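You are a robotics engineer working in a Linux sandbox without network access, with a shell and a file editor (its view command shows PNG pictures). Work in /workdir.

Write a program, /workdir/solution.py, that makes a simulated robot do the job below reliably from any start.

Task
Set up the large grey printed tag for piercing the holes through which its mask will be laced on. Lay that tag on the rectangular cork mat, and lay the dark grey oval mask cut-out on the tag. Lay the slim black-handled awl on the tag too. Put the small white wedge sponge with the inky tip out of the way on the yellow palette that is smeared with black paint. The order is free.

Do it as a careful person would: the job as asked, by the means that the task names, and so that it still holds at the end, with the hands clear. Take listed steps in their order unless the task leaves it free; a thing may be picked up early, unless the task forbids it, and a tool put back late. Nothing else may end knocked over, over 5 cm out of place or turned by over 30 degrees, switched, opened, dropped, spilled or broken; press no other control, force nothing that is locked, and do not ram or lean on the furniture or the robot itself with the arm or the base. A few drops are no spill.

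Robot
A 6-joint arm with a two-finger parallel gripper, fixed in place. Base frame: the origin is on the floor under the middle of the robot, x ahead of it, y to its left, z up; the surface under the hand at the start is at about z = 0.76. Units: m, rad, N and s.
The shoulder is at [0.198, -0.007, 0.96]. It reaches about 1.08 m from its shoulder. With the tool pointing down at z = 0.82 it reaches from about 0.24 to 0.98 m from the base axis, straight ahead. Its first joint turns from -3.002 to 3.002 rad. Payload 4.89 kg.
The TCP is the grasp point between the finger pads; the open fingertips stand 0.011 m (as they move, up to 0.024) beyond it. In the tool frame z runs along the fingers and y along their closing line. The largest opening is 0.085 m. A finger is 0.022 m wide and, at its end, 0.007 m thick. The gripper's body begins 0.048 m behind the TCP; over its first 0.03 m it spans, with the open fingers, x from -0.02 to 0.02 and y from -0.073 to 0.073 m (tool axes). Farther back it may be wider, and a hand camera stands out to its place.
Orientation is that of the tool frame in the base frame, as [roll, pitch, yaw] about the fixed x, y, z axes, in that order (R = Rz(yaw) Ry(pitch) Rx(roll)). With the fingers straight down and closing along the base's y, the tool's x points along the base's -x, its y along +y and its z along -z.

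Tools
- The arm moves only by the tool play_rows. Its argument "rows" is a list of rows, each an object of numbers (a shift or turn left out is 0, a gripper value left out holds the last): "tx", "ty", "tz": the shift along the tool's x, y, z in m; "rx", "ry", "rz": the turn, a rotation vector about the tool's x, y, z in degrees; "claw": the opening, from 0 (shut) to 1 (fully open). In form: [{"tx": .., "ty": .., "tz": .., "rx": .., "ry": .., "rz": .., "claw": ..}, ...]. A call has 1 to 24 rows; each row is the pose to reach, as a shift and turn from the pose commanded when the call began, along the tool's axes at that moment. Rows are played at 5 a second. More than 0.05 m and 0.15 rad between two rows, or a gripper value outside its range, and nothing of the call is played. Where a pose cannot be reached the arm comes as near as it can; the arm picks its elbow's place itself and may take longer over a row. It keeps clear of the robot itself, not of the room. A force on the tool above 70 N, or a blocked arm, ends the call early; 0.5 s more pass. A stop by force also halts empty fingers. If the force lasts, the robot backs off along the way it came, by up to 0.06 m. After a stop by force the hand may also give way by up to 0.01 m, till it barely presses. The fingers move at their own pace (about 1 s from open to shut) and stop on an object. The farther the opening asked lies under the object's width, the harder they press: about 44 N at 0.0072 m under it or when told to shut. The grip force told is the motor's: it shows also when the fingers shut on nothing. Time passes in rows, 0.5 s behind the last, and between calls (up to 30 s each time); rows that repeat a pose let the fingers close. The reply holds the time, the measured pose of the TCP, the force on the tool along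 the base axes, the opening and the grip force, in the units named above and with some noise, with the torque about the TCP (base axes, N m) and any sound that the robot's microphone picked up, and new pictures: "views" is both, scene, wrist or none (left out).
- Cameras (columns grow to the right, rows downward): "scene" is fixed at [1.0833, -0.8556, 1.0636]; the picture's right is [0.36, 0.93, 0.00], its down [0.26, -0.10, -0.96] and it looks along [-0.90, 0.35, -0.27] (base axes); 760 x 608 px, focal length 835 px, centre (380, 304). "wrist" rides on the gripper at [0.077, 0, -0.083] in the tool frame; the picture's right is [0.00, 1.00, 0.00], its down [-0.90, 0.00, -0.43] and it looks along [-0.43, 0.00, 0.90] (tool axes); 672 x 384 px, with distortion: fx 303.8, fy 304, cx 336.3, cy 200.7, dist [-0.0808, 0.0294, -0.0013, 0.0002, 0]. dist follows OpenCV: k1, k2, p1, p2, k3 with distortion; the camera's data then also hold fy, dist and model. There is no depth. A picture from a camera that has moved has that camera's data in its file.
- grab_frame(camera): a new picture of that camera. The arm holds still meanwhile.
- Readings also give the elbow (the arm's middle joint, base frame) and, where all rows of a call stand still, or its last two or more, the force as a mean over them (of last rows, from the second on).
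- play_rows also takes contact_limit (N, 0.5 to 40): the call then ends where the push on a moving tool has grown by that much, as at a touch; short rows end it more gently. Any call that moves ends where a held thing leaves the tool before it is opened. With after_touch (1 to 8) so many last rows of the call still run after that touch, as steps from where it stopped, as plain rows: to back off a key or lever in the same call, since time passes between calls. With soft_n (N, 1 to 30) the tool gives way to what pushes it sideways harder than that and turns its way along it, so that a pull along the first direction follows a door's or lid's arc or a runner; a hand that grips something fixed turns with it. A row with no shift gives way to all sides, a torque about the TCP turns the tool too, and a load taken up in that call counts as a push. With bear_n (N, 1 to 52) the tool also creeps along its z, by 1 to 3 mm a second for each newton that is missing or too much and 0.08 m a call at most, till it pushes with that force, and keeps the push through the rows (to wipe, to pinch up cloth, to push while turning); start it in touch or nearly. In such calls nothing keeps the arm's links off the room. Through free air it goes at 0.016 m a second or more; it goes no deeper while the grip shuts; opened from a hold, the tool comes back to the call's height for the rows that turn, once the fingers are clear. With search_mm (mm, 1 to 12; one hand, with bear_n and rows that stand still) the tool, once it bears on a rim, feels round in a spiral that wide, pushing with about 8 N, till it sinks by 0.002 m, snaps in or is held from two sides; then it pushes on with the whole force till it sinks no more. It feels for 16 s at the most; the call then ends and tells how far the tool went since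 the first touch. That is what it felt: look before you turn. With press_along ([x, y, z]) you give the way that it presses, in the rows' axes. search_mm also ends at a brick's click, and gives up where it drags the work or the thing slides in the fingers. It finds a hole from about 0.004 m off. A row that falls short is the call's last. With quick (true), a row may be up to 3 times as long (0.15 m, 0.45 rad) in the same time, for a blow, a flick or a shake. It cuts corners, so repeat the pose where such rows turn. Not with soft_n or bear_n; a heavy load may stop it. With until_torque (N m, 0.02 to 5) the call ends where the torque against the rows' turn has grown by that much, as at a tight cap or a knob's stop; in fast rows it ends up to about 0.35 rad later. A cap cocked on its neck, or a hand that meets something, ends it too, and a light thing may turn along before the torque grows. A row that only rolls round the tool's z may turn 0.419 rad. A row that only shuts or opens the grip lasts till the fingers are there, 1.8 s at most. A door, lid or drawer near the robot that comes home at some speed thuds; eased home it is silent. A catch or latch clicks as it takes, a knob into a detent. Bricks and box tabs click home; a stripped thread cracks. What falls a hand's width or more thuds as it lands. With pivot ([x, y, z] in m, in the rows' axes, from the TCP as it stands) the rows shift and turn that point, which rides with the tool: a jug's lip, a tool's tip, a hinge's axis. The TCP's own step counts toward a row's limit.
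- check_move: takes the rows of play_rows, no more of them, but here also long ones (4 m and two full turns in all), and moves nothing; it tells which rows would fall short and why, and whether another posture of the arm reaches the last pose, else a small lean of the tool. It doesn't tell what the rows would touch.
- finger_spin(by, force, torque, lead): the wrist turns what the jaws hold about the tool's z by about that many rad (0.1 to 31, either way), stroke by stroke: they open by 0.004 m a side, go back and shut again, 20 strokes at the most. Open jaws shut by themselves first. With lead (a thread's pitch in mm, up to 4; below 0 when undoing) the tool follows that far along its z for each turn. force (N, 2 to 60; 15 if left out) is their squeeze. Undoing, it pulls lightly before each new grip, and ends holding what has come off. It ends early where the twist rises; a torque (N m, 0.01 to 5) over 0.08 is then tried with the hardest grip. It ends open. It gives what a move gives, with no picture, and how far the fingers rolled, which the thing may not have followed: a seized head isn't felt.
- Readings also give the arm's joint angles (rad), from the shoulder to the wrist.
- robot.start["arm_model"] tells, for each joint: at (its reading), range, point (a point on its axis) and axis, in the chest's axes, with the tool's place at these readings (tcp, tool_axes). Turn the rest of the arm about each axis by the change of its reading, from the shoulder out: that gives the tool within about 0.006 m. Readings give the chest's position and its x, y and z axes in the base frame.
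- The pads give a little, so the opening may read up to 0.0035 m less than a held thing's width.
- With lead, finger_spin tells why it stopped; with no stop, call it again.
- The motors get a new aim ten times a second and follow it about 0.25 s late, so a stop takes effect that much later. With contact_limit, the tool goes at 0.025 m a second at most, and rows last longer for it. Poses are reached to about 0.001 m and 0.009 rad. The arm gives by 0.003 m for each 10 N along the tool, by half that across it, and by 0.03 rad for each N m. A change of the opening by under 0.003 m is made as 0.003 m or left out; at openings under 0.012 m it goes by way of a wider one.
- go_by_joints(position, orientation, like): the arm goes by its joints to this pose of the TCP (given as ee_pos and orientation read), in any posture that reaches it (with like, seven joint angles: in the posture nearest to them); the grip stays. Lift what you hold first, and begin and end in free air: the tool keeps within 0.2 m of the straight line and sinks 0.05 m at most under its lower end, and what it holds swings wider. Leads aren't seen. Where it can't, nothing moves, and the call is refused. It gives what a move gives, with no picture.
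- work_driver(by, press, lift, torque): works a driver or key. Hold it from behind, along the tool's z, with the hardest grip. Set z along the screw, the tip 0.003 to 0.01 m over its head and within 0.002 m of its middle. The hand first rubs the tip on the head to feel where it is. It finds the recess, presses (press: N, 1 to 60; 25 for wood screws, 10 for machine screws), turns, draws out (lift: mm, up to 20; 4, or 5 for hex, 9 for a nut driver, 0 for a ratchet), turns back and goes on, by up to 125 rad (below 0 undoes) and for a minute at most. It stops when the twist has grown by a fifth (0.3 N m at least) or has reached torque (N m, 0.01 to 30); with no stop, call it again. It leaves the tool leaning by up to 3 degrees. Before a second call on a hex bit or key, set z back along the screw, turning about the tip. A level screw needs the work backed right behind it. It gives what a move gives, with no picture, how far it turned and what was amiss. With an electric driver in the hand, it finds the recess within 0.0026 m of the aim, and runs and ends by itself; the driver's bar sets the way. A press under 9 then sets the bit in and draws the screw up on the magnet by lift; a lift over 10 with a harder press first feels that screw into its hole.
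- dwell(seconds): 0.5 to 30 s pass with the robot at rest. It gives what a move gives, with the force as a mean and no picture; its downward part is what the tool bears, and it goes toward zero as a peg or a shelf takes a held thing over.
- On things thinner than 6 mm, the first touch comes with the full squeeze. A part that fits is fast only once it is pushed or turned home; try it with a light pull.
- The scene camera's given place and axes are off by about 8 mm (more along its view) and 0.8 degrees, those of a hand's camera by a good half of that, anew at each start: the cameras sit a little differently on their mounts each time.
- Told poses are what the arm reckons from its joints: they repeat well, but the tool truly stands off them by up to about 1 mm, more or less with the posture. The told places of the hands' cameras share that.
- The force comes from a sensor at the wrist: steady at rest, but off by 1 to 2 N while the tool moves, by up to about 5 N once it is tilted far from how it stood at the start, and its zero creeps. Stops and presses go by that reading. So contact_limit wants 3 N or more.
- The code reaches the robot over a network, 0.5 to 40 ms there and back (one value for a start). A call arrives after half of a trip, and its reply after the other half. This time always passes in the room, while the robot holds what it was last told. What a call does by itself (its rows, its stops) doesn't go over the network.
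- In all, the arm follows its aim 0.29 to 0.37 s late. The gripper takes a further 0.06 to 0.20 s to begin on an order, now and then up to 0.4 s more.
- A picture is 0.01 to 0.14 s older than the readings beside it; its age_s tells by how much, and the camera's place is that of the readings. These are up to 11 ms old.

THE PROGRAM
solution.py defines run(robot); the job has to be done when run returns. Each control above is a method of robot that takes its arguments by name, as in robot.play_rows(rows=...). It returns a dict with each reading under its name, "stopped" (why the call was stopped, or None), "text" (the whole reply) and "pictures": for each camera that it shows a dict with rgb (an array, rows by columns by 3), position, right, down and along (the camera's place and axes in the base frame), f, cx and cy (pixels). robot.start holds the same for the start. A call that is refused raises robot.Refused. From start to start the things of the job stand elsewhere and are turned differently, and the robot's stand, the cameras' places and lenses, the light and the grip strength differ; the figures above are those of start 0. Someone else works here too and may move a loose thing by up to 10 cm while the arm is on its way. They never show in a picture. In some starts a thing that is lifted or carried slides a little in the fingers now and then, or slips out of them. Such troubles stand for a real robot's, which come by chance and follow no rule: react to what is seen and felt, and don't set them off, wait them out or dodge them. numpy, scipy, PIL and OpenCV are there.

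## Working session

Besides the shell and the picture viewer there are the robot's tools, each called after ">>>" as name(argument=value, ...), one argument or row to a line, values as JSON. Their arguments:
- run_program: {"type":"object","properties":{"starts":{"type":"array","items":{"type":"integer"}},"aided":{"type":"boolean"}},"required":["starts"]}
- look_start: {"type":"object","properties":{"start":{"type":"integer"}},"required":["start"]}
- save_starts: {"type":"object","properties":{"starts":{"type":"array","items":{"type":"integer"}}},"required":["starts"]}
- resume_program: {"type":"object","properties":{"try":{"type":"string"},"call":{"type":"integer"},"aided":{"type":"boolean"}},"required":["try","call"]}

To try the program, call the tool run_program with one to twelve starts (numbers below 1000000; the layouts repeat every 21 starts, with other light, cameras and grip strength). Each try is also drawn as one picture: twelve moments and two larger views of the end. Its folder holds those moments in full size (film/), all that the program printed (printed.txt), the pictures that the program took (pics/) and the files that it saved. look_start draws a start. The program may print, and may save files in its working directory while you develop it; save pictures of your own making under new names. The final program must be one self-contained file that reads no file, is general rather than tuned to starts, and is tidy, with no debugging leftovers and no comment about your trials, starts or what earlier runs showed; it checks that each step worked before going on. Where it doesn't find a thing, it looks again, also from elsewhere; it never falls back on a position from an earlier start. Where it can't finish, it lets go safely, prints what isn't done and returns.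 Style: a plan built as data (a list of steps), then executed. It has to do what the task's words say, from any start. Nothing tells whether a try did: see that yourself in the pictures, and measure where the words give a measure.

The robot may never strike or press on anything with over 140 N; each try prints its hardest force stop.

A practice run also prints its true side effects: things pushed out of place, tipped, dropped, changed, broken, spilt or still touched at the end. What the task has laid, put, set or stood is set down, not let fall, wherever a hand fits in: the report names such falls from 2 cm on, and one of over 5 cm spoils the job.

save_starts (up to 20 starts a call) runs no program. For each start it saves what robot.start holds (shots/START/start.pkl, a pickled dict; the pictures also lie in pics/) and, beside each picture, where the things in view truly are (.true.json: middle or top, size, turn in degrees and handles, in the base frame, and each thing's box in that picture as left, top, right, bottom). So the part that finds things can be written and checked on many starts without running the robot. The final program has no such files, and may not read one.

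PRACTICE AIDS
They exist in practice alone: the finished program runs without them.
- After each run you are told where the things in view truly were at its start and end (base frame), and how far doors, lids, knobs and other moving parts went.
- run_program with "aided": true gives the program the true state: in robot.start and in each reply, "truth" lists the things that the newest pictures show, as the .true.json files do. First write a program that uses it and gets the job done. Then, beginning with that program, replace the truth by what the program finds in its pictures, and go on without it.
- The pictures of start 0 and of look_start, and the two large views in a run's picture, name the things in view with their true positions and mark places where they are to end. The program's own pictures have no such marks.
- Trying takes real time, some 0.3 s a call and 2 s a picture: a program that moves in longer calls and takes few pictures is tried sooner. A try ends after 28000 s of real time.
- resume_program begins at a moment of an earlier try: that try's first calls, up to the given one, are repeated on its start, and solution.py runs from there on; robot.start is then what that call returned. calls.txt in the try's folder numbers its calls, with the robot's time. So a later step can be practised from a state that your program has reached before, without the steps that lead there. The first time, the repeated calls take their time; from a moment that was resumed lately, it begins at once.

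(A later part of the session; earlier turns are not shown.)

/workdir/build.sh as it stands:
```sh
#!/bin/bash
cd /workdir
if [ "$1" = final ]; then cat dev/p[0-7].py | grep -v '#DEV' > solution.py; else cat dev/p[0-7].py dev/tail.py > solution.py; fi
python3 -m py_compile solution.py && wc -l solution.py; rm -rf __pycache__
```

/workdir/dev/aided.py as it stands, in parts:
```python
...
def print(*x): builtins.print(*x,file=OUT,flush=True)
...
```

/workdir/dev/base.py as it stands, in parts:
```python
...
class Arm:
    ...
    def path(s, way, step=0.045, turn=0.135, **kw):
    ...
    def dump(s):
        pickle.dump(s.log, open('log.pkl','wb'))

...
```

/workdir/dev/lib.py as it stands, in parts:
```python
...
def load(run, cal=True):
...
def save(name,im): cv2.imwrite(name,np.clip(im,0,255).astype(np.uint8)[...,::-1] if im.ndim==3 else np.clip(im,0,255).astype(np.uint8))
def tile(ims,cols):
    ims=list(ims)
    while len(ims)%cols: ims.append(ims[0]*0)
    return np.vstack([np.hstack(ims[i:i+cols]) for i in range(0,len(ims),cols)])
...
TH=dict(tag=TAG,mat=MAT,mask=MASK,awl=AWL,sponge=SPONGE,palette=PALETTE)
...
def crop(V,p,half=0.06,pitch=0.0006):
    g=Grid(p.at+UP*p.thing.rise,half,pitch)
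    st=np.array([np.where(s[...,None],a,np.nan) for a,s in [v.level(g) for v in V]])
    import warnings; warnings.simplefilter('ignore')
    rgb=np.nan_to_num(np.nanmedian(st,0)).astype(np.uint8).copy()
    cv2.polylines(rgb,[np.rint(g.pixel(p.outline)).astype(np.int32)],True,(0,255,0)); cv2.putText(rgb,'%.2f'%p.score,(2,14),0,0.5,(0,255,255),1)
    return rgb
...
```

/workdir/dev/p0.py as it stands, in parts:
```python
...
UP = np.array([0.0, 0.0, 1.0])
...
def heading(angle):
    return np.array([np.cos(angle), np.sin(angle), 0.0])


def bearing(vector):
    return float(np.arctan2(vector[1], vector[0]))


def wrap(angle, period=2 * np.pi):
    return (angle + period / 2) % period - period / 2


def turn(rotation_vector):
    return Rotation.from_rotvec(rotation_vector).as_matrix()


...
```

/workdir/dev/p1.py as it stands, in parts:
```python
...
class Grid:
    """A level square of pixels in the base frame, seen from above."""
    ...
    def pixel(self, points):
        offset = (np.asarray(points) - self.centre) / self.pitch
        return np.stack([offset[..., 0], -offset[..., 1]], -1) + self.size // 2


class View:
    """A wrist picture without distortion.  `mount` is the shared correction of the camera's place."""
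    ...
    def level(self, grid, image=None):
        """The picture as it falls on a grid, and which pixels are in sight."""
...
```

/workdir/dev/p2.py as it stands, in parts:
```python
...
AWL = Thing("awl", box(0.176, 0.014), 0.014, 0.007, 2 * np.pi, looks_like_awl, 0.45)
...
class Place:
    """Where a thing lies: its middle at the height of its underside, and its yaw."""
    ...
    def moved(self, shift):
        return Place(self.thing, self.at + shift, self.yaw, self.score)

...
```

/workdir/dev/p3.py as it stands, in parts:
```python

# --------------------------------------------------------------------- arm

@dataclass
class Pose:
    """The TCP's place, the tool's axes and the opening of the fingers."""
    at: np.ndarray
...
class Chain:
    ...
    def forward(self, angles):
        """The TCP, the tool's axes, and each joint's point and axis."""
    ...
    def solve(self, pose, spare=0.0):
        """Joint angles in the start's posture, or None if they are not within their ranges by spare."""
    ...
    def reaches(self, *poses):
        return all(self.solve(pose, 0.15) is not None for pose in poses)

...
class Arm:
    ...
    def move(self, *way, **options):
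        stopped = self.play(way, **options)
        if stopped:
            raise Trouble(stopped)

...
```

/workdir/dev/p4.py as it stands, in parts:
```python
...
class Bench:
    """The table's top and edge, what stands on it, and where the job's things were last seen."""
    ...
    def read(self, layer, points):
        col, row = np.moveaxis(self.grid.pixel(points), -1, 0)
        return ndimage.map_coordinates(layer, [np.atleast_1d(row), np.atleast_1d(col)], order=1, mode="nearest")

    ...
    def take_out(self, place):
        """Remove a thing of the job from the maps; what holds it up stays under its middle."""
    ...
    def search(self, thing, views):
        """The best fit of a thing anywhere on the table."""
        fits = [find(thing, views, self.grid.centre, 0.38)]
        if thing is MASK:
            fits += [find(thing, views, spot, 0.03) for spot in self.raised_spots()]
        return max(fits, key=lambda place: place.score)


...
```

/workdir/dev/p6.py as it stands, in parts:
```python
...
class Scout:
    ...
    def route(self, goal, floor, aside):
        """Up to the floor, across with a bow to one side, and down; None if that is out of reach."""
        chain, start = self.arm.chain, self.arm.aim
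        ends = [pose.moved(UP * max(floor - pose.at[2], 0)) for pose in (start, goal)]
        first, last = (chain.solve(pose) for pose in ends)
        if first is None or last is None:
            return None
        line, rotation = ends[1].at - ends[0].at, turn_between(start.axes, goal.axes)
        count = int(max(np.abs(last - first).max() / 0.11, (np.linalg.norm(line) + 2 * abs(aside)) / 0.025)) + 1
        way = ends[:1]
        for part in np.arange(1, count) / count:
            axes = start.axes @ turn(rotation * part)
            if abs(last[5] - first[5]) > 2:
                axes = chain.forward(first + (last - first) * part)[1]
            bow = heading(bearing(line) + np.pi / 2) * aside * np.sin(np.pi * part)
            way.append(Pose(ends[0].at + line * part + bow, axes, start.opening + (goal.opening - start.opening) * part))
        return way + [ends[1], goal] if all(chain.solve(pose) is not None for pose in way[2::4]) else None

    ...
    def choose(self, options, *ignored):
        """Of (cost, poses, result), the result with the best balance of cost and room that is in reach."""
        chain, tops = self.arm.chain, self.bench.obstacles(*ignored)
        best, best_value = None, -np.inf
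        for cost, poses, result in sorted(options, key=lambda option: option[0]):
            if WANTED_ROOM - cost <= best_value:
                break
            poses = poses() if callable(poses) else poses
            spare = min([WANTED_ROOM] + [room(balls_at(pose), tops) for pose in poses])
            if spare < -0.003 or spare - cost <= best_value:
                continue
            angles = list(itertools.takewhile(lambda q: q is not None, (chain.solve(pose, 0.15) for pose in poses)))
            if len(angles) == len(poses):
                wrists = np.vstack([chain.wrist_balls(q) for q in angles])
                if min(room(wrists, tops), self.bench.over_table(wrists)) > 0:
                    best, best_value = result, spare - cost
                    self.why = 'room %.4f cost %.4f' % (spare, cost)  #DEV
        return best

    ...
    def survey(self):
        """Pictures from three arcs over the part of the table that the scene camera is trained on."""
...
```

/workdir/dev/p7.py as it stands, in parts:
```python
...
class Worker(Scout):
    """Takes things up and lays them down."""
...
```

```bash
cd /workdir && cat dev/p1.py dev/p2.py
```

```text
# ------------------------------------------------------------------ camera

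@dataclass
class Grid:
    """A level square of pixels in the base frame, seen from above."""
    centre: np.ndarray
    half: float
    pitch: float

    @property
    def size(self):
        return 2 * int(round(self.half / self.pitch)) + 1

    def world(self, col, row):
        col, row = np.asarray(col, float) - self.size // 2, np.asarray(row, float) - self.size // 2
        return self.centre + self.pitch * np.stack([col, -row, 0 * col], -1)

    def pixel(self, points):
        offset = (np.asarray(points) - self.centre) / self.pitch
        return np.stack([offset[..., 0], -offset[..., 1]], -1) + self.size // 2


class View:
    """A wrist picture without distortion.  `mount` is the shared correction of the camera's place."""
    LENS = np.array([[380.0, 0, 470], [0, 380, 280], [0, 0, 1]])
    SIZE = (940, 540)

    def __init__(self, picture, mount, opening):
        self.mount = mount
        self.told_at = np.asarray(picture["position"])
        self.told_axes = np.column_stack([picture[key] for key in ("right", "down", "along")])
        lens = np.array([[picture["f"], 0, picture["cx"]], [0, picture.get("fy", picture["f"]), picture["cy"]], [0, 0, 1]])
        maps = cv2.initUndistortRectifyMap(lens, np.asarray(picture.get("dist", np.zeros(5))), None,
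                                           self.LENS, self.SIZE, cv2.CV_32FC1)
        rgb = np.ascontiguousarray(picture["rgb"], np.uint8)
        self.rgb = cv2.remap(rgb, *maps, cv2.INTER_CUBIC, borderMode=cv2.BORDER_REPLICATE)
        inside = cv2.remap(np.ones(rgb.shape[:2], np.uint8), *maps, cv2.INTER_NEAREST)
        x, y = np.meshgrid(*[(np.arange(n) - self.LENS[k, 2]) / self.LENS[k, k] for k, n in enumerate(self.SIZE)])
        beside_finger = np.abs(x) - 0.31 * opening / FULL_OPENING
        finger_line = np.interp(beside_finger, [-0.04, 0, 0.21, 0.49], [0.7, 0, 0, 0.23])
        self.clear = inside * (y < finger_line + np.interp(opening, [0.04, FULL_OPENING], [0.06, 0.13]))

    def pose(self, mount=None):
        mount = self.mount if mount is None else mount
        return self.told_at + self.told_axes @ mount[:3], self.told_axes @ turn(mount[3:6])

    def slopes(self, points):
        """Picture coordinates of points at focal length one."""
        origin, axes = self.pose()
        local = (points - origin) @ axes
        return local[..., :2] / np.maximum(local[..., 2:], 1e-3)

    def hits(self, slopes, z, mount=None):
        """Where the rays with these slopes meet the level z."""
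        origin, axes = self.pose(mount)
        rays = np.column_stack([slopes, np.ones(len(slopes))]) @ axes.T
        return origin + rays * ((z - origin[2]) / rays[:, 2:])

    def sample(self, points):  #DEV
        where = (self.slopes(points) * self.LENS[0, 0] + self.LENS[:2, 2]).astype(np.float32)  #DEV
        rgb = cv2.remap(self.rgb, where, None, cv2.INTER_LINEAR, borderMode=cv2.BORDER_REPLICATE)  #DEV
        return rgb.astype(np.float32), cv2.remap(self.clear, where, None, cv2.INTER_NEAREST) > 0  #DEV
    def shows(self, place):
        """Whether a thing at that place is wholly in sight, and seen steeply enough to be measured."""
        origin = self.pose()[0]
        rim = place.world(trace(place.thing.outline * 1.06, 0.01)[0])
        where = (self.slopes(rim) * self.LENS[0, 0] + self.LENS[:2, 2]).astype(np.float32)
        in_sight = cv2.remap(self.clear, where[None], None, cv2.INTER_NEAREST).all()
        return bool(in_sight) and gap(origin, place.at) < 0.65 * (origin[2] - place.at[2])

    def slid(self, place, z):
        """The place at height z that looks the same from here."""
        origin = self.pose()[0] - UP * place.thing.rise
        return place.moved((origin - place.at) * (z - place.at[2]) / (origin[2] - place.at[2]))

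    def level(self, grid, image=None):
        """The picture as it falls on a grid, and which pixels are in sight."""
        origin, axes = self.pose()
        to_ray = np.column_stack([[grid.pitch, 0, 0], [0, -grid.pitch, 0], grid.world(0, 0) - origin])
        warp = self.LENS @ axes.T @ to_ray
        size, inverse = (grid.size, grid.size), cv2.WARP_INVERSE_MAP
        image = cv2.warpPerspective(self.rgb if image is None else image, warp, size,
                                    flags=inverse | cv2.INTER_LINEAR, borderMode=cv2.BORDER_REPLICATE)
        return image.astype(np.float32), cv2.warpPerspective(self.clear, warp, size, flags=inverse) > 0


def blur(image, sigma):
    return cv2.GaussianBlur(image, (0, 0), sigma)


def brightness(rgb):
    """Log brightness, whose differences do not depend on the light."""
    return np.log(rgb.mean(-1, dtype=np.float32) + 12)


def disc(radius):
    return cv2.getStructuringElement(cv2.MORPH_ELLIPSE, (2 * int(radius) + 1,) * 2)


def shrink(mask, radius):
    return cv2.erode(mask.astype(np.uint8), disc(radius)) > 0


def calibrate(views, centre):
    """The camera's offset on its mount, from marks on the table around the centre that several views show."""
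    grid = Grid(centre, 0.42, 0.00125)
    layers = []
    for view in views:
        rgb, seen = view.level(grid)
        light = brightness(rgb)
        detail = np.clip(128 + 300 * (blur(light, 0.8) - blur(light, 6)), 0, 255).astype(np.uint8)
        layers.append((view, detail, shrink(seen, 12)))
    pairs = []
    for (a, first, seen_a), (b, second, seen_b) in itertools.combinations(layers, 2):
        corners = cv2.goodFeaturesToTrack(first, 120, 0.03, 12, mask=(seen_a & seen_b).astype(np.uint8), blockSize=9)
        if corners is None:
            continue
        there, ok, _ = cv2.calcOpticalFlowPyrLK(first, second, corners, None, maxLevel=2)
        back = cv2.calcOpticalFlowPyrLK(second, first, there, None, maxLevel=2)[0]
        good = (ok[:, 0] > 0) & (np.abs(back - corners).max((1, 2)) < 0.3) & (np.abs(there - corners).max((1, 2)) < 16)
        if good.sum() >= 5:
            pairs.append((a, a.slopes(grid.world(*corners[good, 0].T)), b, b.slopes(grid.world(*there[good, 0].T))))

    def misfit(x):
        errors = [(a.hits(u, centre[2], x) - b.hits(v, centre[2], x))[:, :2].ravel() for a, u, b, v in pairs]
        return np.concatenate(errors + [0.05 * x])

    x = np.zeros(6)
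    for scale in (0.003, 0.001, 0.0005):
        x = least_squares(misfit, x, loss="cauchy", f_scale=scale, x_scale=0.005).x
    return x


def relief(views, grid):
    """Heights above the grid at which the views' contours agree; zero where they tell nothing."""
    details = []
    for view in views:
        logs = np.log(view.rgb + np.float32(12))
        tones = np.dstack([logs.mean(2), 1.5 * (logs[..., 0] - logs[..., 1])])
        details.append(np.tanh((blur(tones, 1.3) - blur(tones, 3.5)) / 0.04))
    heights = np.arange(0, 0.15, 0.003)
    scores = []
    for height in heights:
        plane = Grid(grid.centre + UP * height, grid.half, grid.pitch)
        total = power = count = 0
        for view, detail in zip(views, details):
            layer, seen = view.level(plane, detail)
            layer *= seen[..., None]
            total, power, count = total + layer, power + layer * layer, count + seen.astype(np.float32)
        agreement = blur((total * total - power).sum(2) / np.maximum(count * (count - 1), 6), 2)
        score = agreement / (blur(power.sum(2) / np.maximum(count, 1), 2) + 0.05)
        scores.append(score - 0.5 / np.sqrt(np.maximum(count * (count - 1), 1)))
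    scores = np.array(scores)
    best = scores.max(0)
    found = np.where(best > 0.24, heights[(scores >= best - 0.03).argmax(0)], 0)
    patches = ndimage.label(found > 0.013)[0]
    return found * (np.bincount(patches.ravel())[patches] >= 14)


def likeness(views, region, grid):
    """Correlation of two views inside a polygon on the grid; None if they share too little of it."""
    inside = np.zeros((grid.size, grid.size), np.uint8)
    cv2.fillPoly(inside, [np.rint(grid.pixel(region)).astype(np.int32)], 1)
    inside = cv2.dilate(inside, disc(0.005 / grid.pitch)) > 0
    layers = [view.level(grid) for view in views]
    shared = inside & shrink(layers[0][1] & layers[1][1], 0.006 / grid.pitch)
    if shared.sum() < 0.2 * inside.sum():
        return None
    lights = [brightness(rgb) for rgb, _ in layers]
    details = [(blur(light, 1) - blur(light, 4))[shared] for light in lights]
    return float(np.corrcoef(details)[0, 1])

# ---------------------------------------------------------- finding things

def ramp(value, zero, one):
    return np.clip((value - zero) / (one - zero), 0, 1)


def box(length, width, middle=0.0):
    """Corners of a rectangle in a thing's own axes (x along its length)."""
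    return np.array([[1, 1], [-1, 1], [-1, -1], [1, -1]]) * [length / 2, width / 2] + [middle, 0]


def oval(length, width):
    angle = np.linspace(0, 2 * np.pi, 36, endpoint=False)
    return np.column_stack([np.cos(angle) * length / 2, np.sin(angle) * width / 2])


def mirrored(half_in_mm):
    half = np.array(half_in_mm) / 1000
    return np.vstack([half, half[-2:0:-1] * [1, -1]])


def trace(polygon, step=0.0007):
    """Points along a polygon's sides, and the side's direction at each."""
    points, angles = [], []
    for a, b in zip(polygon, np.roll(polygon, -1, 0)):
        count = int(np.linalg.norm(b - a) / step) + 1
        points.append(a + np.outer((np.arange(count) + 0.5) / count, b - a))
        angles.append(np.full(count, bearing(b - a)))
    return np.vstack(points), np.concatenate(angles)


def cues(views, grid):
    """Maps of what tells the things apart, as the median of the views on a grid."""
    layers = [view.level(grid) for view in views]
    count = sum(seen.astype(int) for _, seen in layers)
    stack = np.sort([np.where(seen[..., None], rgb, np.inf) for rgb, seen in layers], axis=0)
    middle = [np.take_along_axis(stack, index[None, ..., None], 0)[0] for index in (np.maximum(count - 1, 0) // 2, count // 2)]
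    seen = shrink(count > 0, 1)
    rgb = np.where(count[..., None] > 0, (middle[0] + middle[1]) / 2, 0).astype(np.float32)
    mm = 0.001 / grid.pitch
    logs = np.log(rgb + 12)
    light = brightness(rgb)
    red, yellow = (blur(logs[..., k] - logs[..., k + 1], mm) for k in (0, 1))
    white = blur(cv2.dilate(blur(light, 2 * mm), np.ones((int(80 * mm),) * 2)), 15 * mm)
    sigma = max(0.8 * mm, 0.7)
    slopes = [np.gradient(blur(channel, sigma) * sigma) for channel in (light, 1.5 * red, yellow)]
    xx, xy, yy = (sum(s[i] * s[j] for s in slopes) for i, j in ((1, 1), (1, 0), (0, 0)))
    maps = {"light": light, "shade": white - light, "dark": ramp(white - light, 0.6, 1.1),
            "grey": ramp(yellow, 0.45, 0.25), "ochre": ramp(yellow, 0.35, 0.55) * ramp(red, 0.75, 0.55),
            "yellow": ramp(yellow - np.abs(red), 0.08, 0.25) * ramp(yellow, 0.2, 0.35) * ramp(white - light, 1.3, 1.0),
            "busy": ramp(blur(np.abs(blur(light, sigma) - blur(light, 2.5 * mm + 0.7)), 1.5 * mm), 0.012, 0.04)}
    maps["black"] = maps["dark"] * (np.abs(red) < 0.25)
    for name, floor in (("edge", 0.03), ("faint edge", 0.01)):
        maps[name + " cos"], maps[name + " sin"] = np.array([yy - xx, 2 * xy]) / (xx + yy + floor ** 2)
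    return {name: (layer * seen).astype(np.float32) for name, layer in maps.items()} | {"seen": seen.astype(np.float32)}


class Probe:
    """Means of the cues over shapes turned by one yaw, for every place on the grid at once."""

    def __init__(self, maps, pitch, yaw):
        self.maps, self.yaw = maps, yaw
        self.to_pixels = np.array([[np.cos(yaw), -np.sin(yaw)], [-np.sin(yaw), -np.cos(yaw)]]) / pitch

    def area(self, cue, polygon):
        corners = polygon @ self.to_pixels
        reach = int(np.abs(corners).max()) + 2
        fine = np.zeros((4 * (2 * reach + 1),) * 2, np.uint8)
        cv2.fillPoly(fine, [np.rint((corners + reach) * 4 + 1.5).astype(np.int32)], 255)
        kernel = cv2.resize(fine, None, fx=0.25, fy=0.25, interpolation=cv2.INTER_AREA).astype(np.float32)
        return self.spread(cue, kernel / kernel.sum())

    def line(self, cue, polygon):
        points, angles = trace(polygon)
        return self.spread(cue, self.splat(points, np.ones_like(angles)))

    def edge(self, polygon, cue="edge"):
        """Near one where contours run along the polygon's sides."""
        points, angles = trace(polygon)
        doubled = 2 * (angles + self.yaw)
        return np.maximum(self.spread(cue + " cos", self.splat(points, np.cos(doubled)))
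                          + self.spread(cue + " sin", self.splat(points, np.sin(doubled))), 0)

    def framed(self, polygon, cue="edge"):
        """Like edge, but low where one of the sides is missing."""
        sides = [self.edge(np.array(ends), cue) for ends in zip(polygon, np.roll(polygon, -1, 0))]
        return np.prod(np.add(sides, 0.02), axis=0) ** (1 / len(sides))

    def splat(self, points, weights):
        pixels = points @ self.to_pixels
        reach = int(np.abs(pixels).max()) + 2
        kernel = np.zeros((2 * reach + 1,) * 2, np.float32)
        for corner in itertools.product((0, 1), repeat=2):
            near = np.floor(pixels).astype(int) + corner
            np.add.at(kernel, (near[:, 1] + reach, near[:, 0] + reach), weights * np.prod(1 - np.abs(pixels - near), 1))
        return kernel / len(points)

    def spread(self, cue, kernel):
        return cv2.filter2D(self.maps[cue], -1, kernel, borderType=cv2.BORDER_CONSTANT)


def looks_like_tag(probe):
    face = box(TAG.length - 0.01, TAG.width - 0.01)
    return probe.framed(TAG.outline) * ramp(probe.area("grey", face), 0.2, 0.6) * ramp(probe.area("busy", face), 0.2, 0.5)


def looks_like_mat(probe):
    margin = probe.line("ochre", box(MAT.length - 0.012, MAT.width - 0.012))
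    return probe.framed(MAT.outline, "faint edge") * ramp(margin, 0.2, 0.7)


def looks_like_palette(probe):
    rim, paint = probe.line("yellow", PALETTE.outline * 0.9), probe.area("dark", PALETTE.outline * 0.7)
    return probe.edge(PALETTE.outline) ** 0.5 * ramp(rim, 0.08, 0.45) * ramp(paint, 0.2, 0.5)


def looks_like_mask(probe):
    face = MASK.outline * 0.85
    shade = probe.area("shade", face)
    stands_out = ramp(shade - probe.line("shade", oval(0.09, 0.062)), 0, 0.4)
    return (probe.edge(MASK.outline) * ramp(probe.area("busy", face * 0.7), 0.3, 0.7) * ramp(shade, 0.15, 0.4)
            * ramp(shade, 1.6, 1.2)
            * ramp(probe.area("grey", face), 0.2, 0.6) * (0.5 + 0.5 * stands_out))


def looks_like_awl(probe):
    """A black bar with a white butt behind it, and a ferrule and a needle ahead."""
    handle, butt = box(0.102, 0.009, -0.0095), box(0.020, 0.008, -0.075)
    black = probe.area("light", handle)
    ends = ramp(probe.area("light", butt) - black, 0.3, 1.2) * ramp(probe.area("light", box(0.004, 0.006, 0.046)) - black, 0.1, 1.1)
    tips = probe.edge(box(0.036, 0.002, 0.067), "faint edge") + probe.edge(box(0.025, 0.012, -0.075), "faint edge")
    return ramp(probe.area("dark", handle), 0.5, 1) * ends * (0.2 + 0.5 * probe.edge(box(0.105, 0.014, -0.0095)) + 0.2 * tips)


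def looks_like_sponge(probe):
    """A plain white block with an inky end."""
    body, ink = box(0.028, 0.018, -0.006), box(0.007, 0.020, 0.021)
    inky = ramp(probe.area("light", body) - probe.area("light", ink), 0.3, 0.9)
    white = ramp(probe.area("shade", body), 0.35, 0.1) * ramp(probe.area("grey", body), 0.3, 0.8)
    return inky * white * ramp(probe.area("busy", body * 0.7), 0.8, 0.3) * probe.framed(SPONGE.outline, "faint edge")


@dataclass(frozen=True, eq=False)
class Thing:
    name: str
    outline: np.ndarray
    thickness: float
    rise: float          # height of its visible outline over what it lies on
    period: float        # turn after which it looks the same
    judge: object
    least_score: float

    @property
    def length(self):
        return float(np.ptp(self.outline[:, 0]))

    @property
    def width(self):
        return float(np.ptp(self.outline[:, 1]))

    @property
    def radius(self):
        return float(np.linalg.norm(self.outline, axis=1).max())


MASK_SHAPE = mirrored([(38, 0), (34, 7), (26, 13.5), (16, 17.5), (2, 19), (-1, 23.5), (-8, 25.5), (-14, 23.5),
                       (-17, 18), (-25, 14.5), (-33, 8), (-38, 0)])
TAG = Thing("tag", box(0.171, 0.088), 0.001, 0.001, np.pi, looks_like_tag, 0.45)
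MAT = Thing("mat", box(0.200, 0.114), 0.008, 0.008, np.pi, looks_like_mat, 0.6)
PALETTE = Thing("palette", oval(0.124, 0.078), 0.009, 0.005, np.pi, looks_like_palette, 0.3)
MASK = Thing("mask", MASK_SHAPE, 0.001, 0.001, 2 * np.pi, looks_like_mask, 0.44)
AWL = Thing("awl", box(0.176, 0.014), 0.014, 0.007, 2 * np.pi, looks_like_awl, 0.45)
SPONGE = Thing("sponge", box(0.048, 0.025), 0.018, 0.011, 2 * np.pi, looks_like_sponge, 0.38)


@dataclass
class Place:
    """Where a thing lies: its middle at the height of its underside, and its yaw."""
    thing: Thing
    at: np.ndarray
    yaw: float
    score: float = 0.0

    def world(self, points):
        points = np.asarray(points)
        return self.at + points[..., :1] * heading(self.yaw) + points[..., 1:2] * heading(self.yaw + np.pi / 2)

    def own(self, points):
        return (np.asarray(points) - self.at) @ np.column_stack([heading(self.yaw), heading(self.yaw + np.pi / 2)])

    @property
    def outline(self):
        return self.world(self.thing.outline)

    @property
    def top(self):
        return self.at[2] + self.thing.thickness

    def filled(self, step=0.008):
        """Points all over the underside."""
        rim = trace(self.thing.outline, step)[0]
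        return self.world(np.vstack([rim * scale for scale in np.arange(1, 0, -2 * step / self.thing.width)]))

    def moved(self, shift):
        return Place(self.thing, self.at + shift, self.yaw, self.score)

    def depth(self, points):
        """How far points lie inside the outline; negative outside."""
        contour = (self.thing.outline * 1000).astype(np.float32)
        return np.array([cv2.pointPolygonTest(contour, tuple(p), True) for p in self.own(np.atleast_2d(points)) * 1000]) / 1000


def best_place(thing, views, centre, reach, pitch, yaws):
    """The best fit of a thing that lies within reach of the centre, and at its height."""
    grid = Grid(centre + UP * thing.rise, reach + thing.radius + 0.02, pitch)
    maps = cues(views, grid)
    within = np.hypot(*np.ogrid[[slice(-(grid.size // 2), grid.size // 2 + 1)] * 2]) * pitch <= reach
    if EXCL is not None: within = within & (np.linalg.norm((grid.world(*np.meshgrid(*[np.arange(grid.size)]*2))-EXCL)[...,:2],axis=-1)>0.03)  #DEV
    best = Place(thing, centre, yaws[0])
    for yaw in yaws:
        scores = thing.judge(Probe(maps, pitch, yaw)) * within
        row, col = np.unravel_index(scores.argmax(), scores.shape)
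        if scores[row, col] > best.score:
            best = Place(thing, at_height(grid.world(col, row), centre[2]), yaw, float(scores[row, col]))
    return best


def find(thing, views, centre, reach):
    """Search coarsely around the centre and at its height, then finely around the best fit."""
    pitch = 0.002 if reach > 0.2 or thing.width > 0.06 else 0.0015
    step = min(0.007 / thing.radius, 0.17)
    rough = best_place(thing, views, centre, reach, pitch, np.arange(0, thing.period, step))
    yaws = rough.yaw + np.add.outer(np.arange(0, thing.period, np.pi), np.linspace(-step, step, 9)).ravel()
    return best_place(thing, views, rough.at, 0.005, 0.0008, yaws)
```

```bash
cd /workdir && cat dev/lib.py && ls runs | tail -20 && cat runs/015_start15/calls.txt | cut -c1-200
```

```text
import pickle, glob, time, sys, os
for f in sorted(glob.glob('/workdir/dev/p[0-9].py')):
    if os.path.basename(f)<=os.environ.get('UPTO','p9.py'): exec(compile(open(f).read(),f,'exec'))
RUNS=sorted(glob.glob('/workdir/runs/011_*'))+['/workdir/runs/010_start20']
def load(run, cal=True):
    L=pickle.load(open(run+'/log.pkl','rb')); mount=np.zeros(6); T={}
    for l in L:
        l['view']=View(l['pic'],mount,l['opening'])
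        l['T']={t['name']:t for t in (l.get('truth') or []) if not (t['name'] in ('printed tag','paint palette') and 'top' in t)}
        if l['tag']=='survey': T.update(l['T'])
    z=0.76
    if cal:
        if not os.path.exists(run+'/cal.pkl'):
            pickle.dump(calibrate([l['view'] for l in L if l['tag']=='survey'], np.array([0.38,-0.58,0.76])),open(run+'/cal.pkl','wb'))
        mount[:]=pickle.load(open(run+'/cal.pkl','rb'))
    return L,T,z
def save(name,im): cv2.imwrite(name,np.clip(im,0,255).astype(np.uint8)[...,::-1] if im.ndim==3 else np.clip(im,0,255).astype(np.uint8))
def tile(ims,cols):
    ims=list(ims)
    while len(ims)%cols: ims.append(ims[0]*0)
    return np.vstack([np.hstack(ims[i:i+cols]) for i in range(0,len(ims),cols)])
NAMES=dict(tag='printed tag',mat='cork piercing mat',mask='mask cut-out',awl='awl',sponge='wedge sponge',palette='paint palette')
def tpose(T,k):
    t=T.get(NAMES[k])
    if t is None: return None
    c=np.array(t.get('centre',t.get('top')),float)
    if k=='sponge':
        K=np.array(t['corners']); y=bearing(K[0]-K[3]+K[1]-K[2])
    else: y=np.radians(t['yaw']+(90 if k in('tag','mask') else 0))
    return c,y
def patch(v,c,y,hx,hy,res):
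    u,w=np.meshgrid(np.arange(-hx,hx,res),np.arange(hy,-hy,-res))
    r,s=v.sample(c+u[...,None]*heading(y)+w[...,None]*heading(y+np.pi/2)); r[~s]*=0.5
    r[len(r)//2,::8]=(0,255,0); r[::8,r.shape[1]//2]=(0,255,0)
    return r
EXCL=None
TH=dict(tag=TAG,mat=MAT,mask=MASK,awl=AWL,sponge=SPONGE,palette=PALETTE)
def tplace(T,k):
    p=tpose(T,k)
    if p is None: return None
    c,y=p; t=T[NAMES[k]]
    z=t['foot_top_z'][0] if 'foot_top_z' in t else (0.76 if k=='mat' else t['top_z']-0.019)
    return Place(TH[k],at_height(c,z),y+(np.radians(-45) if k=='palette' else 0))
def both(k,V,centre,reach,t):
    global EXCL
    EXCL=None; p=find(TH[k],V,at_height(centre,t.at[2]),reach); EXCL=t.at; q=find(TH[k],V,at_height(centre,t.at[2]),reach); EXCL=None
    return p,q
def crop(V,p,half=0.06,pitch=0.0006):
    g=Grid(p.at+UP*p.thing.rise,half,pitch)
    st=np.array([np.where(s[...,None],a,np.nan) for a,s in [v.level(g) for v in V]])
    import warnings; warnings.simplefilter('ignore')
    rgb=np.nan_to_num(np.nanmedian(st,0)).astype(np.uint8).copy()
    cv2.polylines(rgb,[np.rint(g.pixel(p.outline)).astype(np.int32)],True,(0,255,0)); cv2.putText(rgb,'%.2f'%p.score,(2,14),0,0.5,(0,255,255),1)
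    return rgb
RUNS2=sorted(glob.glob('/workdir/runs/014_*'))
007_start4
008_start0
009_start0
010_start20
011_start1
011_start11
011_start15
011_start2
011_start4
011_start6
011_start7
011_start9
012_start0
013_start0
014_start15
014_start16
014_start4
014_start6
014_start9
015_start15
1 1.6 s play_rows
2 5.9 s play_rows
3 5.9 s grab_frame
4 8.2 s play_rows
5 8.2 s grab_frame
6 10.5 s play_rows
7 10.6 s grab_frame
8 12.9 s play_rows
9 12.9 s grab_frame
10 15.2 s play_rows
11 15.2 s grab_frame
12 19.1 s play_rows
13 19.1 s grab_frame
14 21.9 s play_rows
15 21.9 s grab_frame
16 24.6 s play_rows
17 24.6 s grab_frame
18 27.3 s play_rows
19 27.4 s grab_frame
20 30.1 s play_rows
21 30.1 s grab_frame
```

```bash
cd /workdir && cat > /tmp/t1.py <<'E'
exec(open('/workdir/dev/lib.py').read())
def dev(*a): print(*a)
class R:
    def __init__(s,n): s.start=pickle.load(open(f'/workdir/shots/{n}/start.pkl','rb'))
r=R(15); w=Worker(r)
chain=w.arm.chain
print(chain.low,chain.high,chain.home)
def mv(*way,**k): w.arm.aim=way[-1]
w.arm.move=mv; w.arm.settle=lambda:None
def pic():
    print(np.round(w.arm.aim.at,3),np.round(chain.solve(w.arm.aim),2)); return None
w.picture=pic
w.arm.move(w.arm.aim.moved(UP * max(w.centre[2] + 0.24 - w.arm.aim.at[2], 0)))
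ot=w.travel
def tr(g):
    try: ot(g)
    except Trouble:
        print('fail',np.round(g.at,3),np.round(chain.solve(g),2)); w.arm.aim=g
w.travel=tr
w.survey()
E
python3 /tmp/t1.py
```

```text
[-2.96706 -1.65806  0.03491 -1.15192 -2.96706 -3.05433] [2.96706 1.95477 2.86234 4.76475 2.96706 3.05433] [-1.06203 -0.09599  1.87501  1.77989  1.5708  -1.06273]
[ 0.563 -0.232  1.022] [-0.58  0.17  1.71  1.9   1.8  -1.62]
[ 0.492 -0.347  1.022] [-0.82  0.17  1.71  1.9   1.8  -1.62]
[ 0.396 -0.441  1.022] [-1.06  0.17  1.71  1.9   1.8  -1.62]
[ 0.279 -0.509  1.022] [-1.31  0.17  1.71  1.9   1.8  -1.62]
[ 0.149 -0.547  1.022] [-1.55  0.17  1.71  1.9   1.8  -1.62]
[ 0.108 -0.797  1.022] [-1.67  1.04  0.26  1.08  1.61 -0.15]
[ 0.299 -0.761  1.022] [-1.42  1.04  0.26  1.08  1.61 -0.15]
[ 0.476 -0.681  1.022] [-1.18  1.04  0.26  1.08  1.61 -0.15]
[ 0.629 -0.56   1.022] [-0.93  1.04  0.26  1.08  1.61 -0.15]
[ 0.747 -0.406  1.022] [-0.69  1.04  0.26  1.08  1.61 -0.15]
fail [ 0.765 -0.481  1.022] [-0.82  1.04  0.29  1.27  1.35  1.28]
[ 0.765 -0.481  1.022] [-0.82  1.04  0.29  1.27  1.35  1.28]
[ 0.627 -0.638  1.022] [-1.06  1.04  0.29  1.27  1.35  1.28]
[ 0.456 -0.756  1.022] [-1.31  1.04  0.29  1.27  1.35  1.28]
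[ 0.262 -0.829  1.022] [-1.55  1.04  0.29  1.27  1.35  1.28]
[ 0.055 -0.854  1.022] [-1.8   1.04  0.29  1.27  1.35  1.28]
```

```bash
cd /workdir && python3 - <<'E'
import re
p='dev/p6.py'; s=open(p).read()
old=s[s.index("            axes = start.axes @ turn(rotation * part)\n"):s.index("        return way + [ends[1], goal]")]
new='''            at, axes = chain.forward(first + (last - first) * part)[:2]
            if self.grip:
                at = ends[0].at + line * part + heading(bearing(line) + np.pi / 2) * aside * np.sin(np.pi * part)
                axes = axes if abs(last[5] - first[5]) > 2 else start.axes @ turn(rotation * part)
            way.append(Pose(at, axes, start.opening + (goal.opening - start.opening) * part))
'''
s=s.replace(old,new)
s=s.replace('"""Up to the floor, across with a bow to one side, and down; None if that is out of reach."""','"""Up to the floor, across, and down; None if that is out of reach.  A load goes level, with a bow to one side."""')
s=s.replace("chain.solve(pose, 0.15)","chain.solve(pose, JOINT_SPARE)")
open(p,'w').write(s)
p='dev/p3.py'; s=open(p).read()
s=s.replace("self.solve(pose, 0.15)","self.solve(pose, JOINT_SPARE)")
s=s.replace("# --------------------------------------------------------------------- arm\n","# --------------------------------------------------------------------- arm\n\nJOINT_SPARE = np.array([0.15, 0.15, 0.27, 0.15, 0.15, 0.15])\n\n")
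open(p,'w').write(s)
p='dev/p1.py'; s=open(p).read()
s=s.replace("> 0  #DEV\n    def shows","> 0  #DEV\n  #DEV\n    def shows")
open(p,'w').write(s)
E
python3 /tmp/t1.py | grep -c fail; ./build.sh
```

```text
0
1458 solution.py
```

>>> run_program(
  starts=[15],
  aided=true,
)

```text
start 15: the program ran to its end; ended at 327 s after 121 calls; force stops 0; side effects: none; picture: runs/016_start15/film.png
truly, at the start (base frame, m): printed tag middle [0.491, -0.588, 0.761], turned -137.0 degrees; cork piercing mat top [0.736, -0.686, 0.768], turned -135.0 degrees; mask cut-out middle [0.495, -0.735, 0.804], turned -135.0 degrees; awl middle [0.19, -0.608, 0.767], turned -157.0 degrees; wedge sponge middle [0.301, -0.659, 0.767]; paint palette middle [0.371, -0.832, 0.765], turned -135.0 degrees; painted sheet middle [0.608, -0.355, 0.76], its own corners [[0.588, -0.235, 0.76], [0.489, -0.334, 0.76], [0.629, -0.474, 0.761], [0.728, -0.375, 0.76]], 100% lying open; leaf stencil middle [0.59, -0.437, 0.761], its own corners [[0.6, -0.303, 0.761], [0.484, -0.356, 0.761], [0.58, -0.57, 0.76], [0.697, -0.518, 0.761]], 100% lying open; elastic offcut middle [0.678, -0.438, 0.761]; small glue bottle middle [0.709, -0.438, 0.768], turned -66.0 degrees
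truly, at the end (base frame, m): printed tag middle [0.491, -0.588, 0.761], turned -137.0 degrees; cork piercing mat top [0.736, -0.686, 0.768], turned -135.0 degrees; mask cut-out middle [0.495, -0.735, 0.804], turned -135.0 degrees; awl middle [0.19, -0.608, 0.767], turned -157.0 degrees; wedge sponge middle [0.38, -0.82, 0.775]; paint palette middle [0.371, -0.824, 0.765], turned -134.0 degrees; coffee mug middle [0.293, -0.783, 0.81], turned -127.0 degrees; plastic spatula middle [0.308, -0.831, 0.764], turned -130.0 degrees; plastic cup middle [0.253, -0.892, 0.797], turned -135.0 degrees; plastic card middle [0.363, -0.851, 0.767], turned -134.0 degrees; cord offcut middle [0.41, -0.772, 0.761]; rinse jar middle [0.316, -0.93, 0.813], turned -135.0 degrees; long eyelash yarn middle [0.408, -0.8, 0.761]; computer mouse middle [0.177, -0.831, 0.773], turned -135.0 degrees; short eyelash yarn middle [0.398, -0.699, 0.761]; rubber roller middle [0.144, -0.75, 0.777], turned to -0.0 degrees (shut 0.0, open 360.0)
truly, parts that move: rubber roller turns from 0 (shut) to 360 (open) degrees: -0 at the start, -0 to -0 on the way, -0 at the end; punch pin slides from 0 (shut) to 6 (open) mm: -0 at the start, -0 to -0 on the way, -0 at the end; punch lever turns from 0 (shut) to 24 (open) degrees: -0 at the start, -0 to -0 on the way, -0 at the end
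Not done: lay the tag on the mat (the hand does not fit in behind the tag).
Not done: lay the mask on the tag (its support is not in place).
Not done: lay the awl on the tag (its support is not in place).
```

```bash
cd /workdir && cat runs/016_start15/out.txt
```

```text
table 0.7604 [ 0.0002  0.0006  0.0072 -0.0034 -0.0002 -0.005 ]
  survey mat 0.93 [ 0.7364 -0.6863  0.7604] 45 err 0mm
  survey palette 0.43 [ 0.3752 -0.8299  0.7604] 176 err 5mm
  survey tag 0.86 [ 0.4912 -0.5879  0.7604] 133 err 0mm
  survey mask 0.60 [ 0.4975 -0.7383  0.8024] -43 err 4mm
  survey awl 0.81 [ 0.1912 -0.6091  0.7604] -157 err 2mm
  survey sponge 0.61 [ 0.296  -0.6583  0.7604] -19 err 5mm
== lay the sponge on the palette  t=61.0
  pic 15
  spot palette 0.72 [ 0.3732 -0.8307  0.7604] -2 err 3mm
  pic 16
  spot sponge 0.76 [ 0.2952 -0.6575  0.7604] -14 err 6mm
plan sponge room 0.0140 cost 0.0078 grip cost 0.0078
  pic 17
confirm sponge 0.57
took sponge 0.0144 0.8
travel [ 0.383 -0.814  0.828] lift 0.00 aside 0.08 room 0.002
over sponge 0.0144 1.0
touch dz -0.0041 [-0.3, 0.4, 2.4]
     [moved call 54] wedge sponge [ 0.301 -0.659  0.767] -> [ 0.38  -0.82   0.775] None None
     [moved call 54] paint palette [ 0.371 -0.832  0.765] -> [ 0.371 -0.824  0.765] -134.0 0
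     [moved call 54] plastic card [ 0.363 -0.858  0.767] -> [ 0.363 -0.851  0.767] -134.0 0
     [moved call 54] plastic spatula [ 0.309 -0.836  0.764] -> [ 0.308 -0.831  0.764] -130.0 4
  pic 18
  spot palette 0.62 [ 0.374  -0.8227  0.7604] 0 err 3mm
  spot sponge 0.65 [ 0.3753 -0.8211  0.7694] 15 err 5mm
overhang sponge -0.0273
== lay the tag on the mat  t=126.7
  pic 19
  spot mat 0.87 [ 0.7364 -0.6863  0.7604] 45 err 0mm
  pic 20
  spot tag 0.87 [ 0.4912 -0.5887  0.7604] 133 err 1mm
slides cost 4.0 [(133, np.float64(0.205))]
  pic 21
  spot awl 0.72 [ 0.2069 -0.5979  0.7604] 22 err 20mm
TROUBLE the hand does not fit in behind the tag
  pic 22
  spot mat 0.87 [ 0.7364 -0.6863  0.7604] 45 err 0mm
  pic 23
  spot tag 0.86 [ 0.4912 -0.5887  0.7604] 133 err 1mm
slides cost 4.0 [(133, np.float64(0.205))]
  pic 24
  spot awl 0.71 [ 0.2069 -0.5979  0.7604] 22 err 20mm
TROUBLE the hand does not fit in behind the tag
  pic 25
  spot mat 0.87 [ 0.7364 -0.6863  0.7604] 45 err 0mm
  pic 26
  spot tag 0.86 [ 0.4912 -0.5887  0.7604] 133 err 1mm
slides cost 4.0 [(133, np.float64(0.205))]
  pic 27
  spot awl 0.72 [ 0.2069 -0.5979  0.7604] 22 err 20mm
TROUBLE the hand does not fit in behind the tag
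  pic 28
  spot mat 0.87 [ 0.7364 -0.6863  0.7604] 45 err 0mm
  pic 29
  spot tag 0.87 [ 0.4912 -0.5887  0.7604] 133 err 1mm
slides cost 4.0 [(133, np.float64(0.205))]
  pic 30
  spot awl 0.71 [ 0.2061 -0.5979  0.7604] 23 err 19mm
TROUBLE the hand does not fit in behind the tag
  pic 31
  spot mat 0.88 [ 0.7364 -0.6855  0.7604] 45 err 1mm
  pic 32
  spot tag 0.87 [ 0.4912 -0.5887  0.7604] 133 err 1mm
slides cost 4.0 [(133, np.float64(0.205))]
  pic 33
  spot awl 0.73 [ 0.2076 -0.5971  0.7604] 23 err 21mm
TROUBLE the hand does not fit in behind the tag
  pic 34
  spot mat 0.87 [ 0.7364 -0.6863  0.7604] 45 err 0mm
  pic 35
  spot tag 0.86 [ 0.4912 -0.5879  0.7604] 133 err 0mm
slides cost 4.0 [(133, np.float64(0.205))]
  pic 36
  spot awl 0.72 [ 0.2068 -0.5979  0.7604] 22 err 20mm
TROUBLE the hand does not fit in behind the tag
  pic 37
  spot mat 0.86 [ 0.7364 -0.6863  0.7604] 45 err 0mm
  pic 38
  spot tag 0.86 [ 0.4912 -0.5879  0.7604] 133 err 0mm
slides cost 4.0 [(133, np.float64(0.205))]
  pic 39
  spot awl 0.71 [ 0.2068 -0.5979  0.7604] 22 err 20mm
TROUBLE the hand does not fit in behind the tag
== lay the mask on the tag  t=317.0
== lay the awl on the tag  t=317.0
== lay the sponge on the palette  t=317.0
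  pic 40
  spot palette 0.65 [ 0.374  -0.8243  0.7604] 5 err 3mm
  spot sponge 0.19 [ 0.4483 -0.7758  0.7604] -24 err 81mm
  pic 41
  spot sponge 0.79 [ 0.3746 -0.8218  0.7694] 5 err 6mm
overhang sponge -0.029
== lay the tag on the mat  t=326.8
== lay the mask on the tag  t=326.8
== lay the awl on the tag  t=326.8
```

View /workdir/runs/016_start15/film.png

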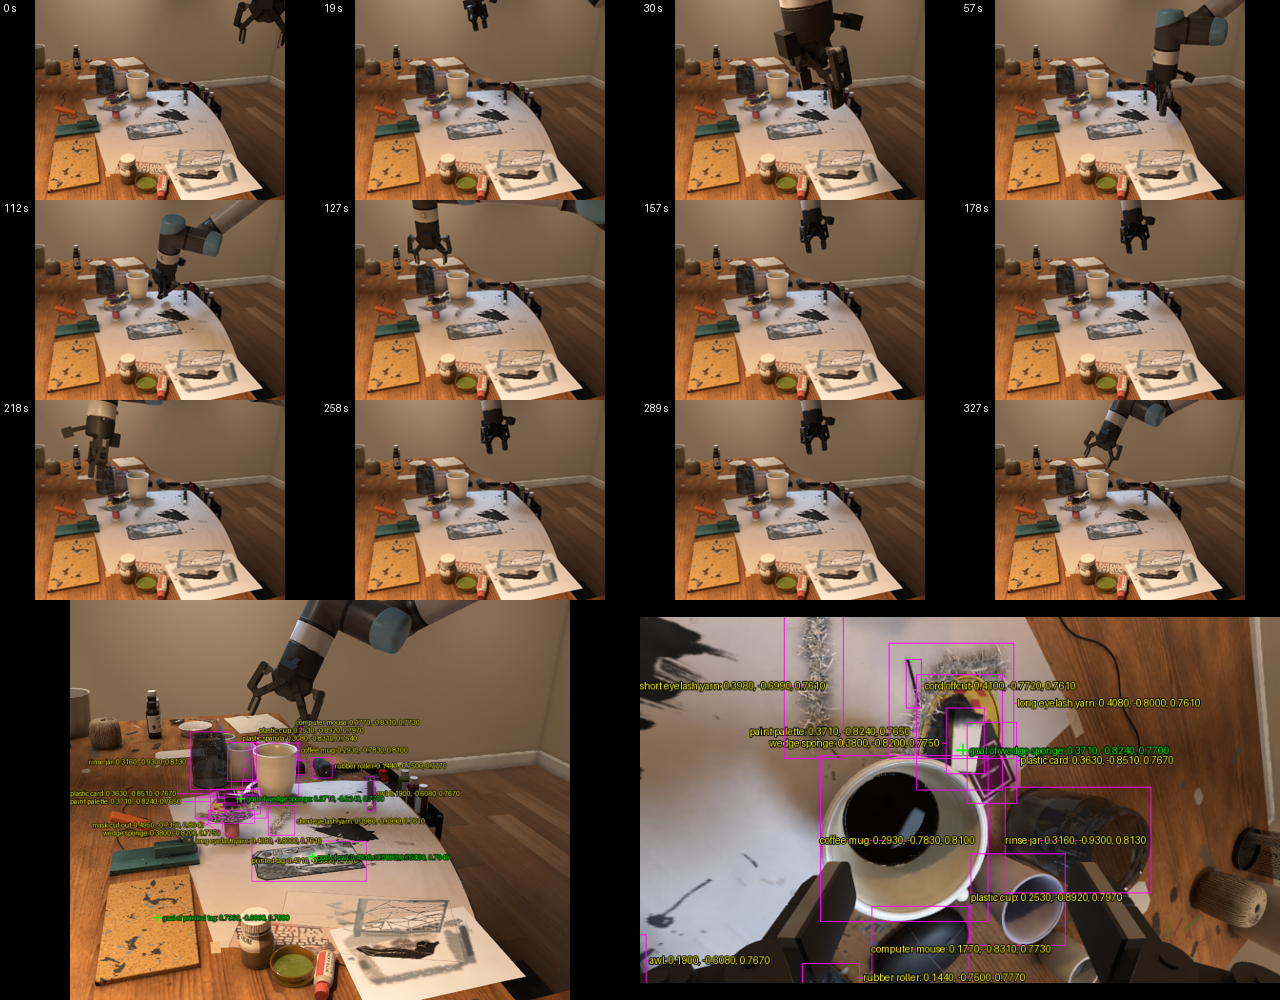

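```bash
cd /workdir && cat >> dev/lib.py <<'E'
def dev(*a): print(*a)
def devplace(label,p): print(' ',label,p.thing.name,'%.2f'%p.score,np.round(p.at,4),'%.0f'%np.degrees(wrap(p.yaw)))
def devshot(*a): pass
class FakeRobot:
    def __init__(s,n): s.start=pickle.load(open(f'/workdir/shots/{n%21}/start.pkl','rb'))
def offline(run,redo=False):
    """Worker with the bench of a run"""
    run=glob.glob('/workdir/runs/'+run+'*')[0]
    L=pickle.load(open(run+'/log.pkl','rb')); w=Worker(FakeRobot(int(run.split('start')[1])))
    w.mount[:]=L[-1]['mount']
    for l in L: l['view']=View(l['pic'],w.mount,l['opening'])
    V=[l['view'] for l in L if l['tag']=='survey']
    w.centre[2]=float(open(run+'/out.txt').readline().split()[1])
    f=run+'/bench.pkl'
    if redo or not os.path.exists(f):
        w.bench=Bench(V,w.centre)
        for thing in (MAT, PALETTE, TAG, MASK, AWL, SPONGE):
            place = w.bench.search(thing, V); devplace('survey',place)
            if place.score >= thing.least_score: w.bench.take_out(place); w.bench.places[thing] = place
        b=w.bench; d=dict(b.__dict__); d['places']={t.name:(p.at,p.yaw,p.score) for t,p in b.places.items()}; d['grid']=b.grid.__dict__
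        pickle.dump(d,open(f,'wb'))
    d=pickle.load(open(f,'rb')); b=w.bench=Bench.__new__(Bench); b.__dict__.update(d); b.grid=Grid(**d['grid'])
    b.places={TH[k]:Place(TH[k],*v) for k,v in d['places'].items()}
    return w,L,V
def benchpic(w,V,name='/tmp/b.png',extra=None):
    b=w.bench; g=Grid(b.grid.centre,b.grid.half,0.001)
    st=np.array([np.where(s[...,None],a,np.nan) for a,s in [v.level(g) for v in V]],np.float16)
    import warnings; warnings.simplefilter('ignore')
    rgb=np.nan_to_num(np.nanmedian(st,0)).astype(np.uint8).copy()
    for p in b.clutter:
        c=cv2.applyColorMap(np.uint8([[min((p[2]-b.table)/0.15,1)*255]]),cv2.COLORMAP_JET)[0,0][::-1]
        cv2.circle(rgb,tuple(np.rint(g.pixel(p)).astype(int).tolist()),1,c.tolist(),-1)
    for p in b.places.values(): cv2.polylines(rgb,[np.rint(g.pixel(p.outline)).astype(np.int32)],True,(0,255,0))
    if extra is not None:
        for p in extra: cv2.circle(rgb,tuple(np.rint(g.pixel(p)).astype(int).tolist()),1,(255,0,255),-1)
    save(name,rgb)
E
cat > /tmp/t2.py <<'E'
exec(open('/workdir/dev/lib.py').read())
w,L,V=offline('016_start15'); benchpic(w,V)
a=w.bench.places[AWL]
save('/tmp/a.png',tile([crop([L[21]['view']],a,0.11,0.0005),crop(V,a,0.11,0.0005)],2))
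E
python3 /tmp/t2.py
```

```text
  survey mat 0.93 [ 0.7364 -0.6863  0.7604] 45
  survey palette 0.43 [ 0.3752 -0.8299  0.7604] 176
  survey tag 0.86 [ 0.4912 -0.5879  0.7604] 133
  survey mask 0.60 [ 0.497  -0.7383  0.8024] -43
  survey awl 0.81 [ 0.1912 -0.6091  0.7604] -157
  survey sponge 0.61 [ 0.296  -0.6583  0.7604] -19
```

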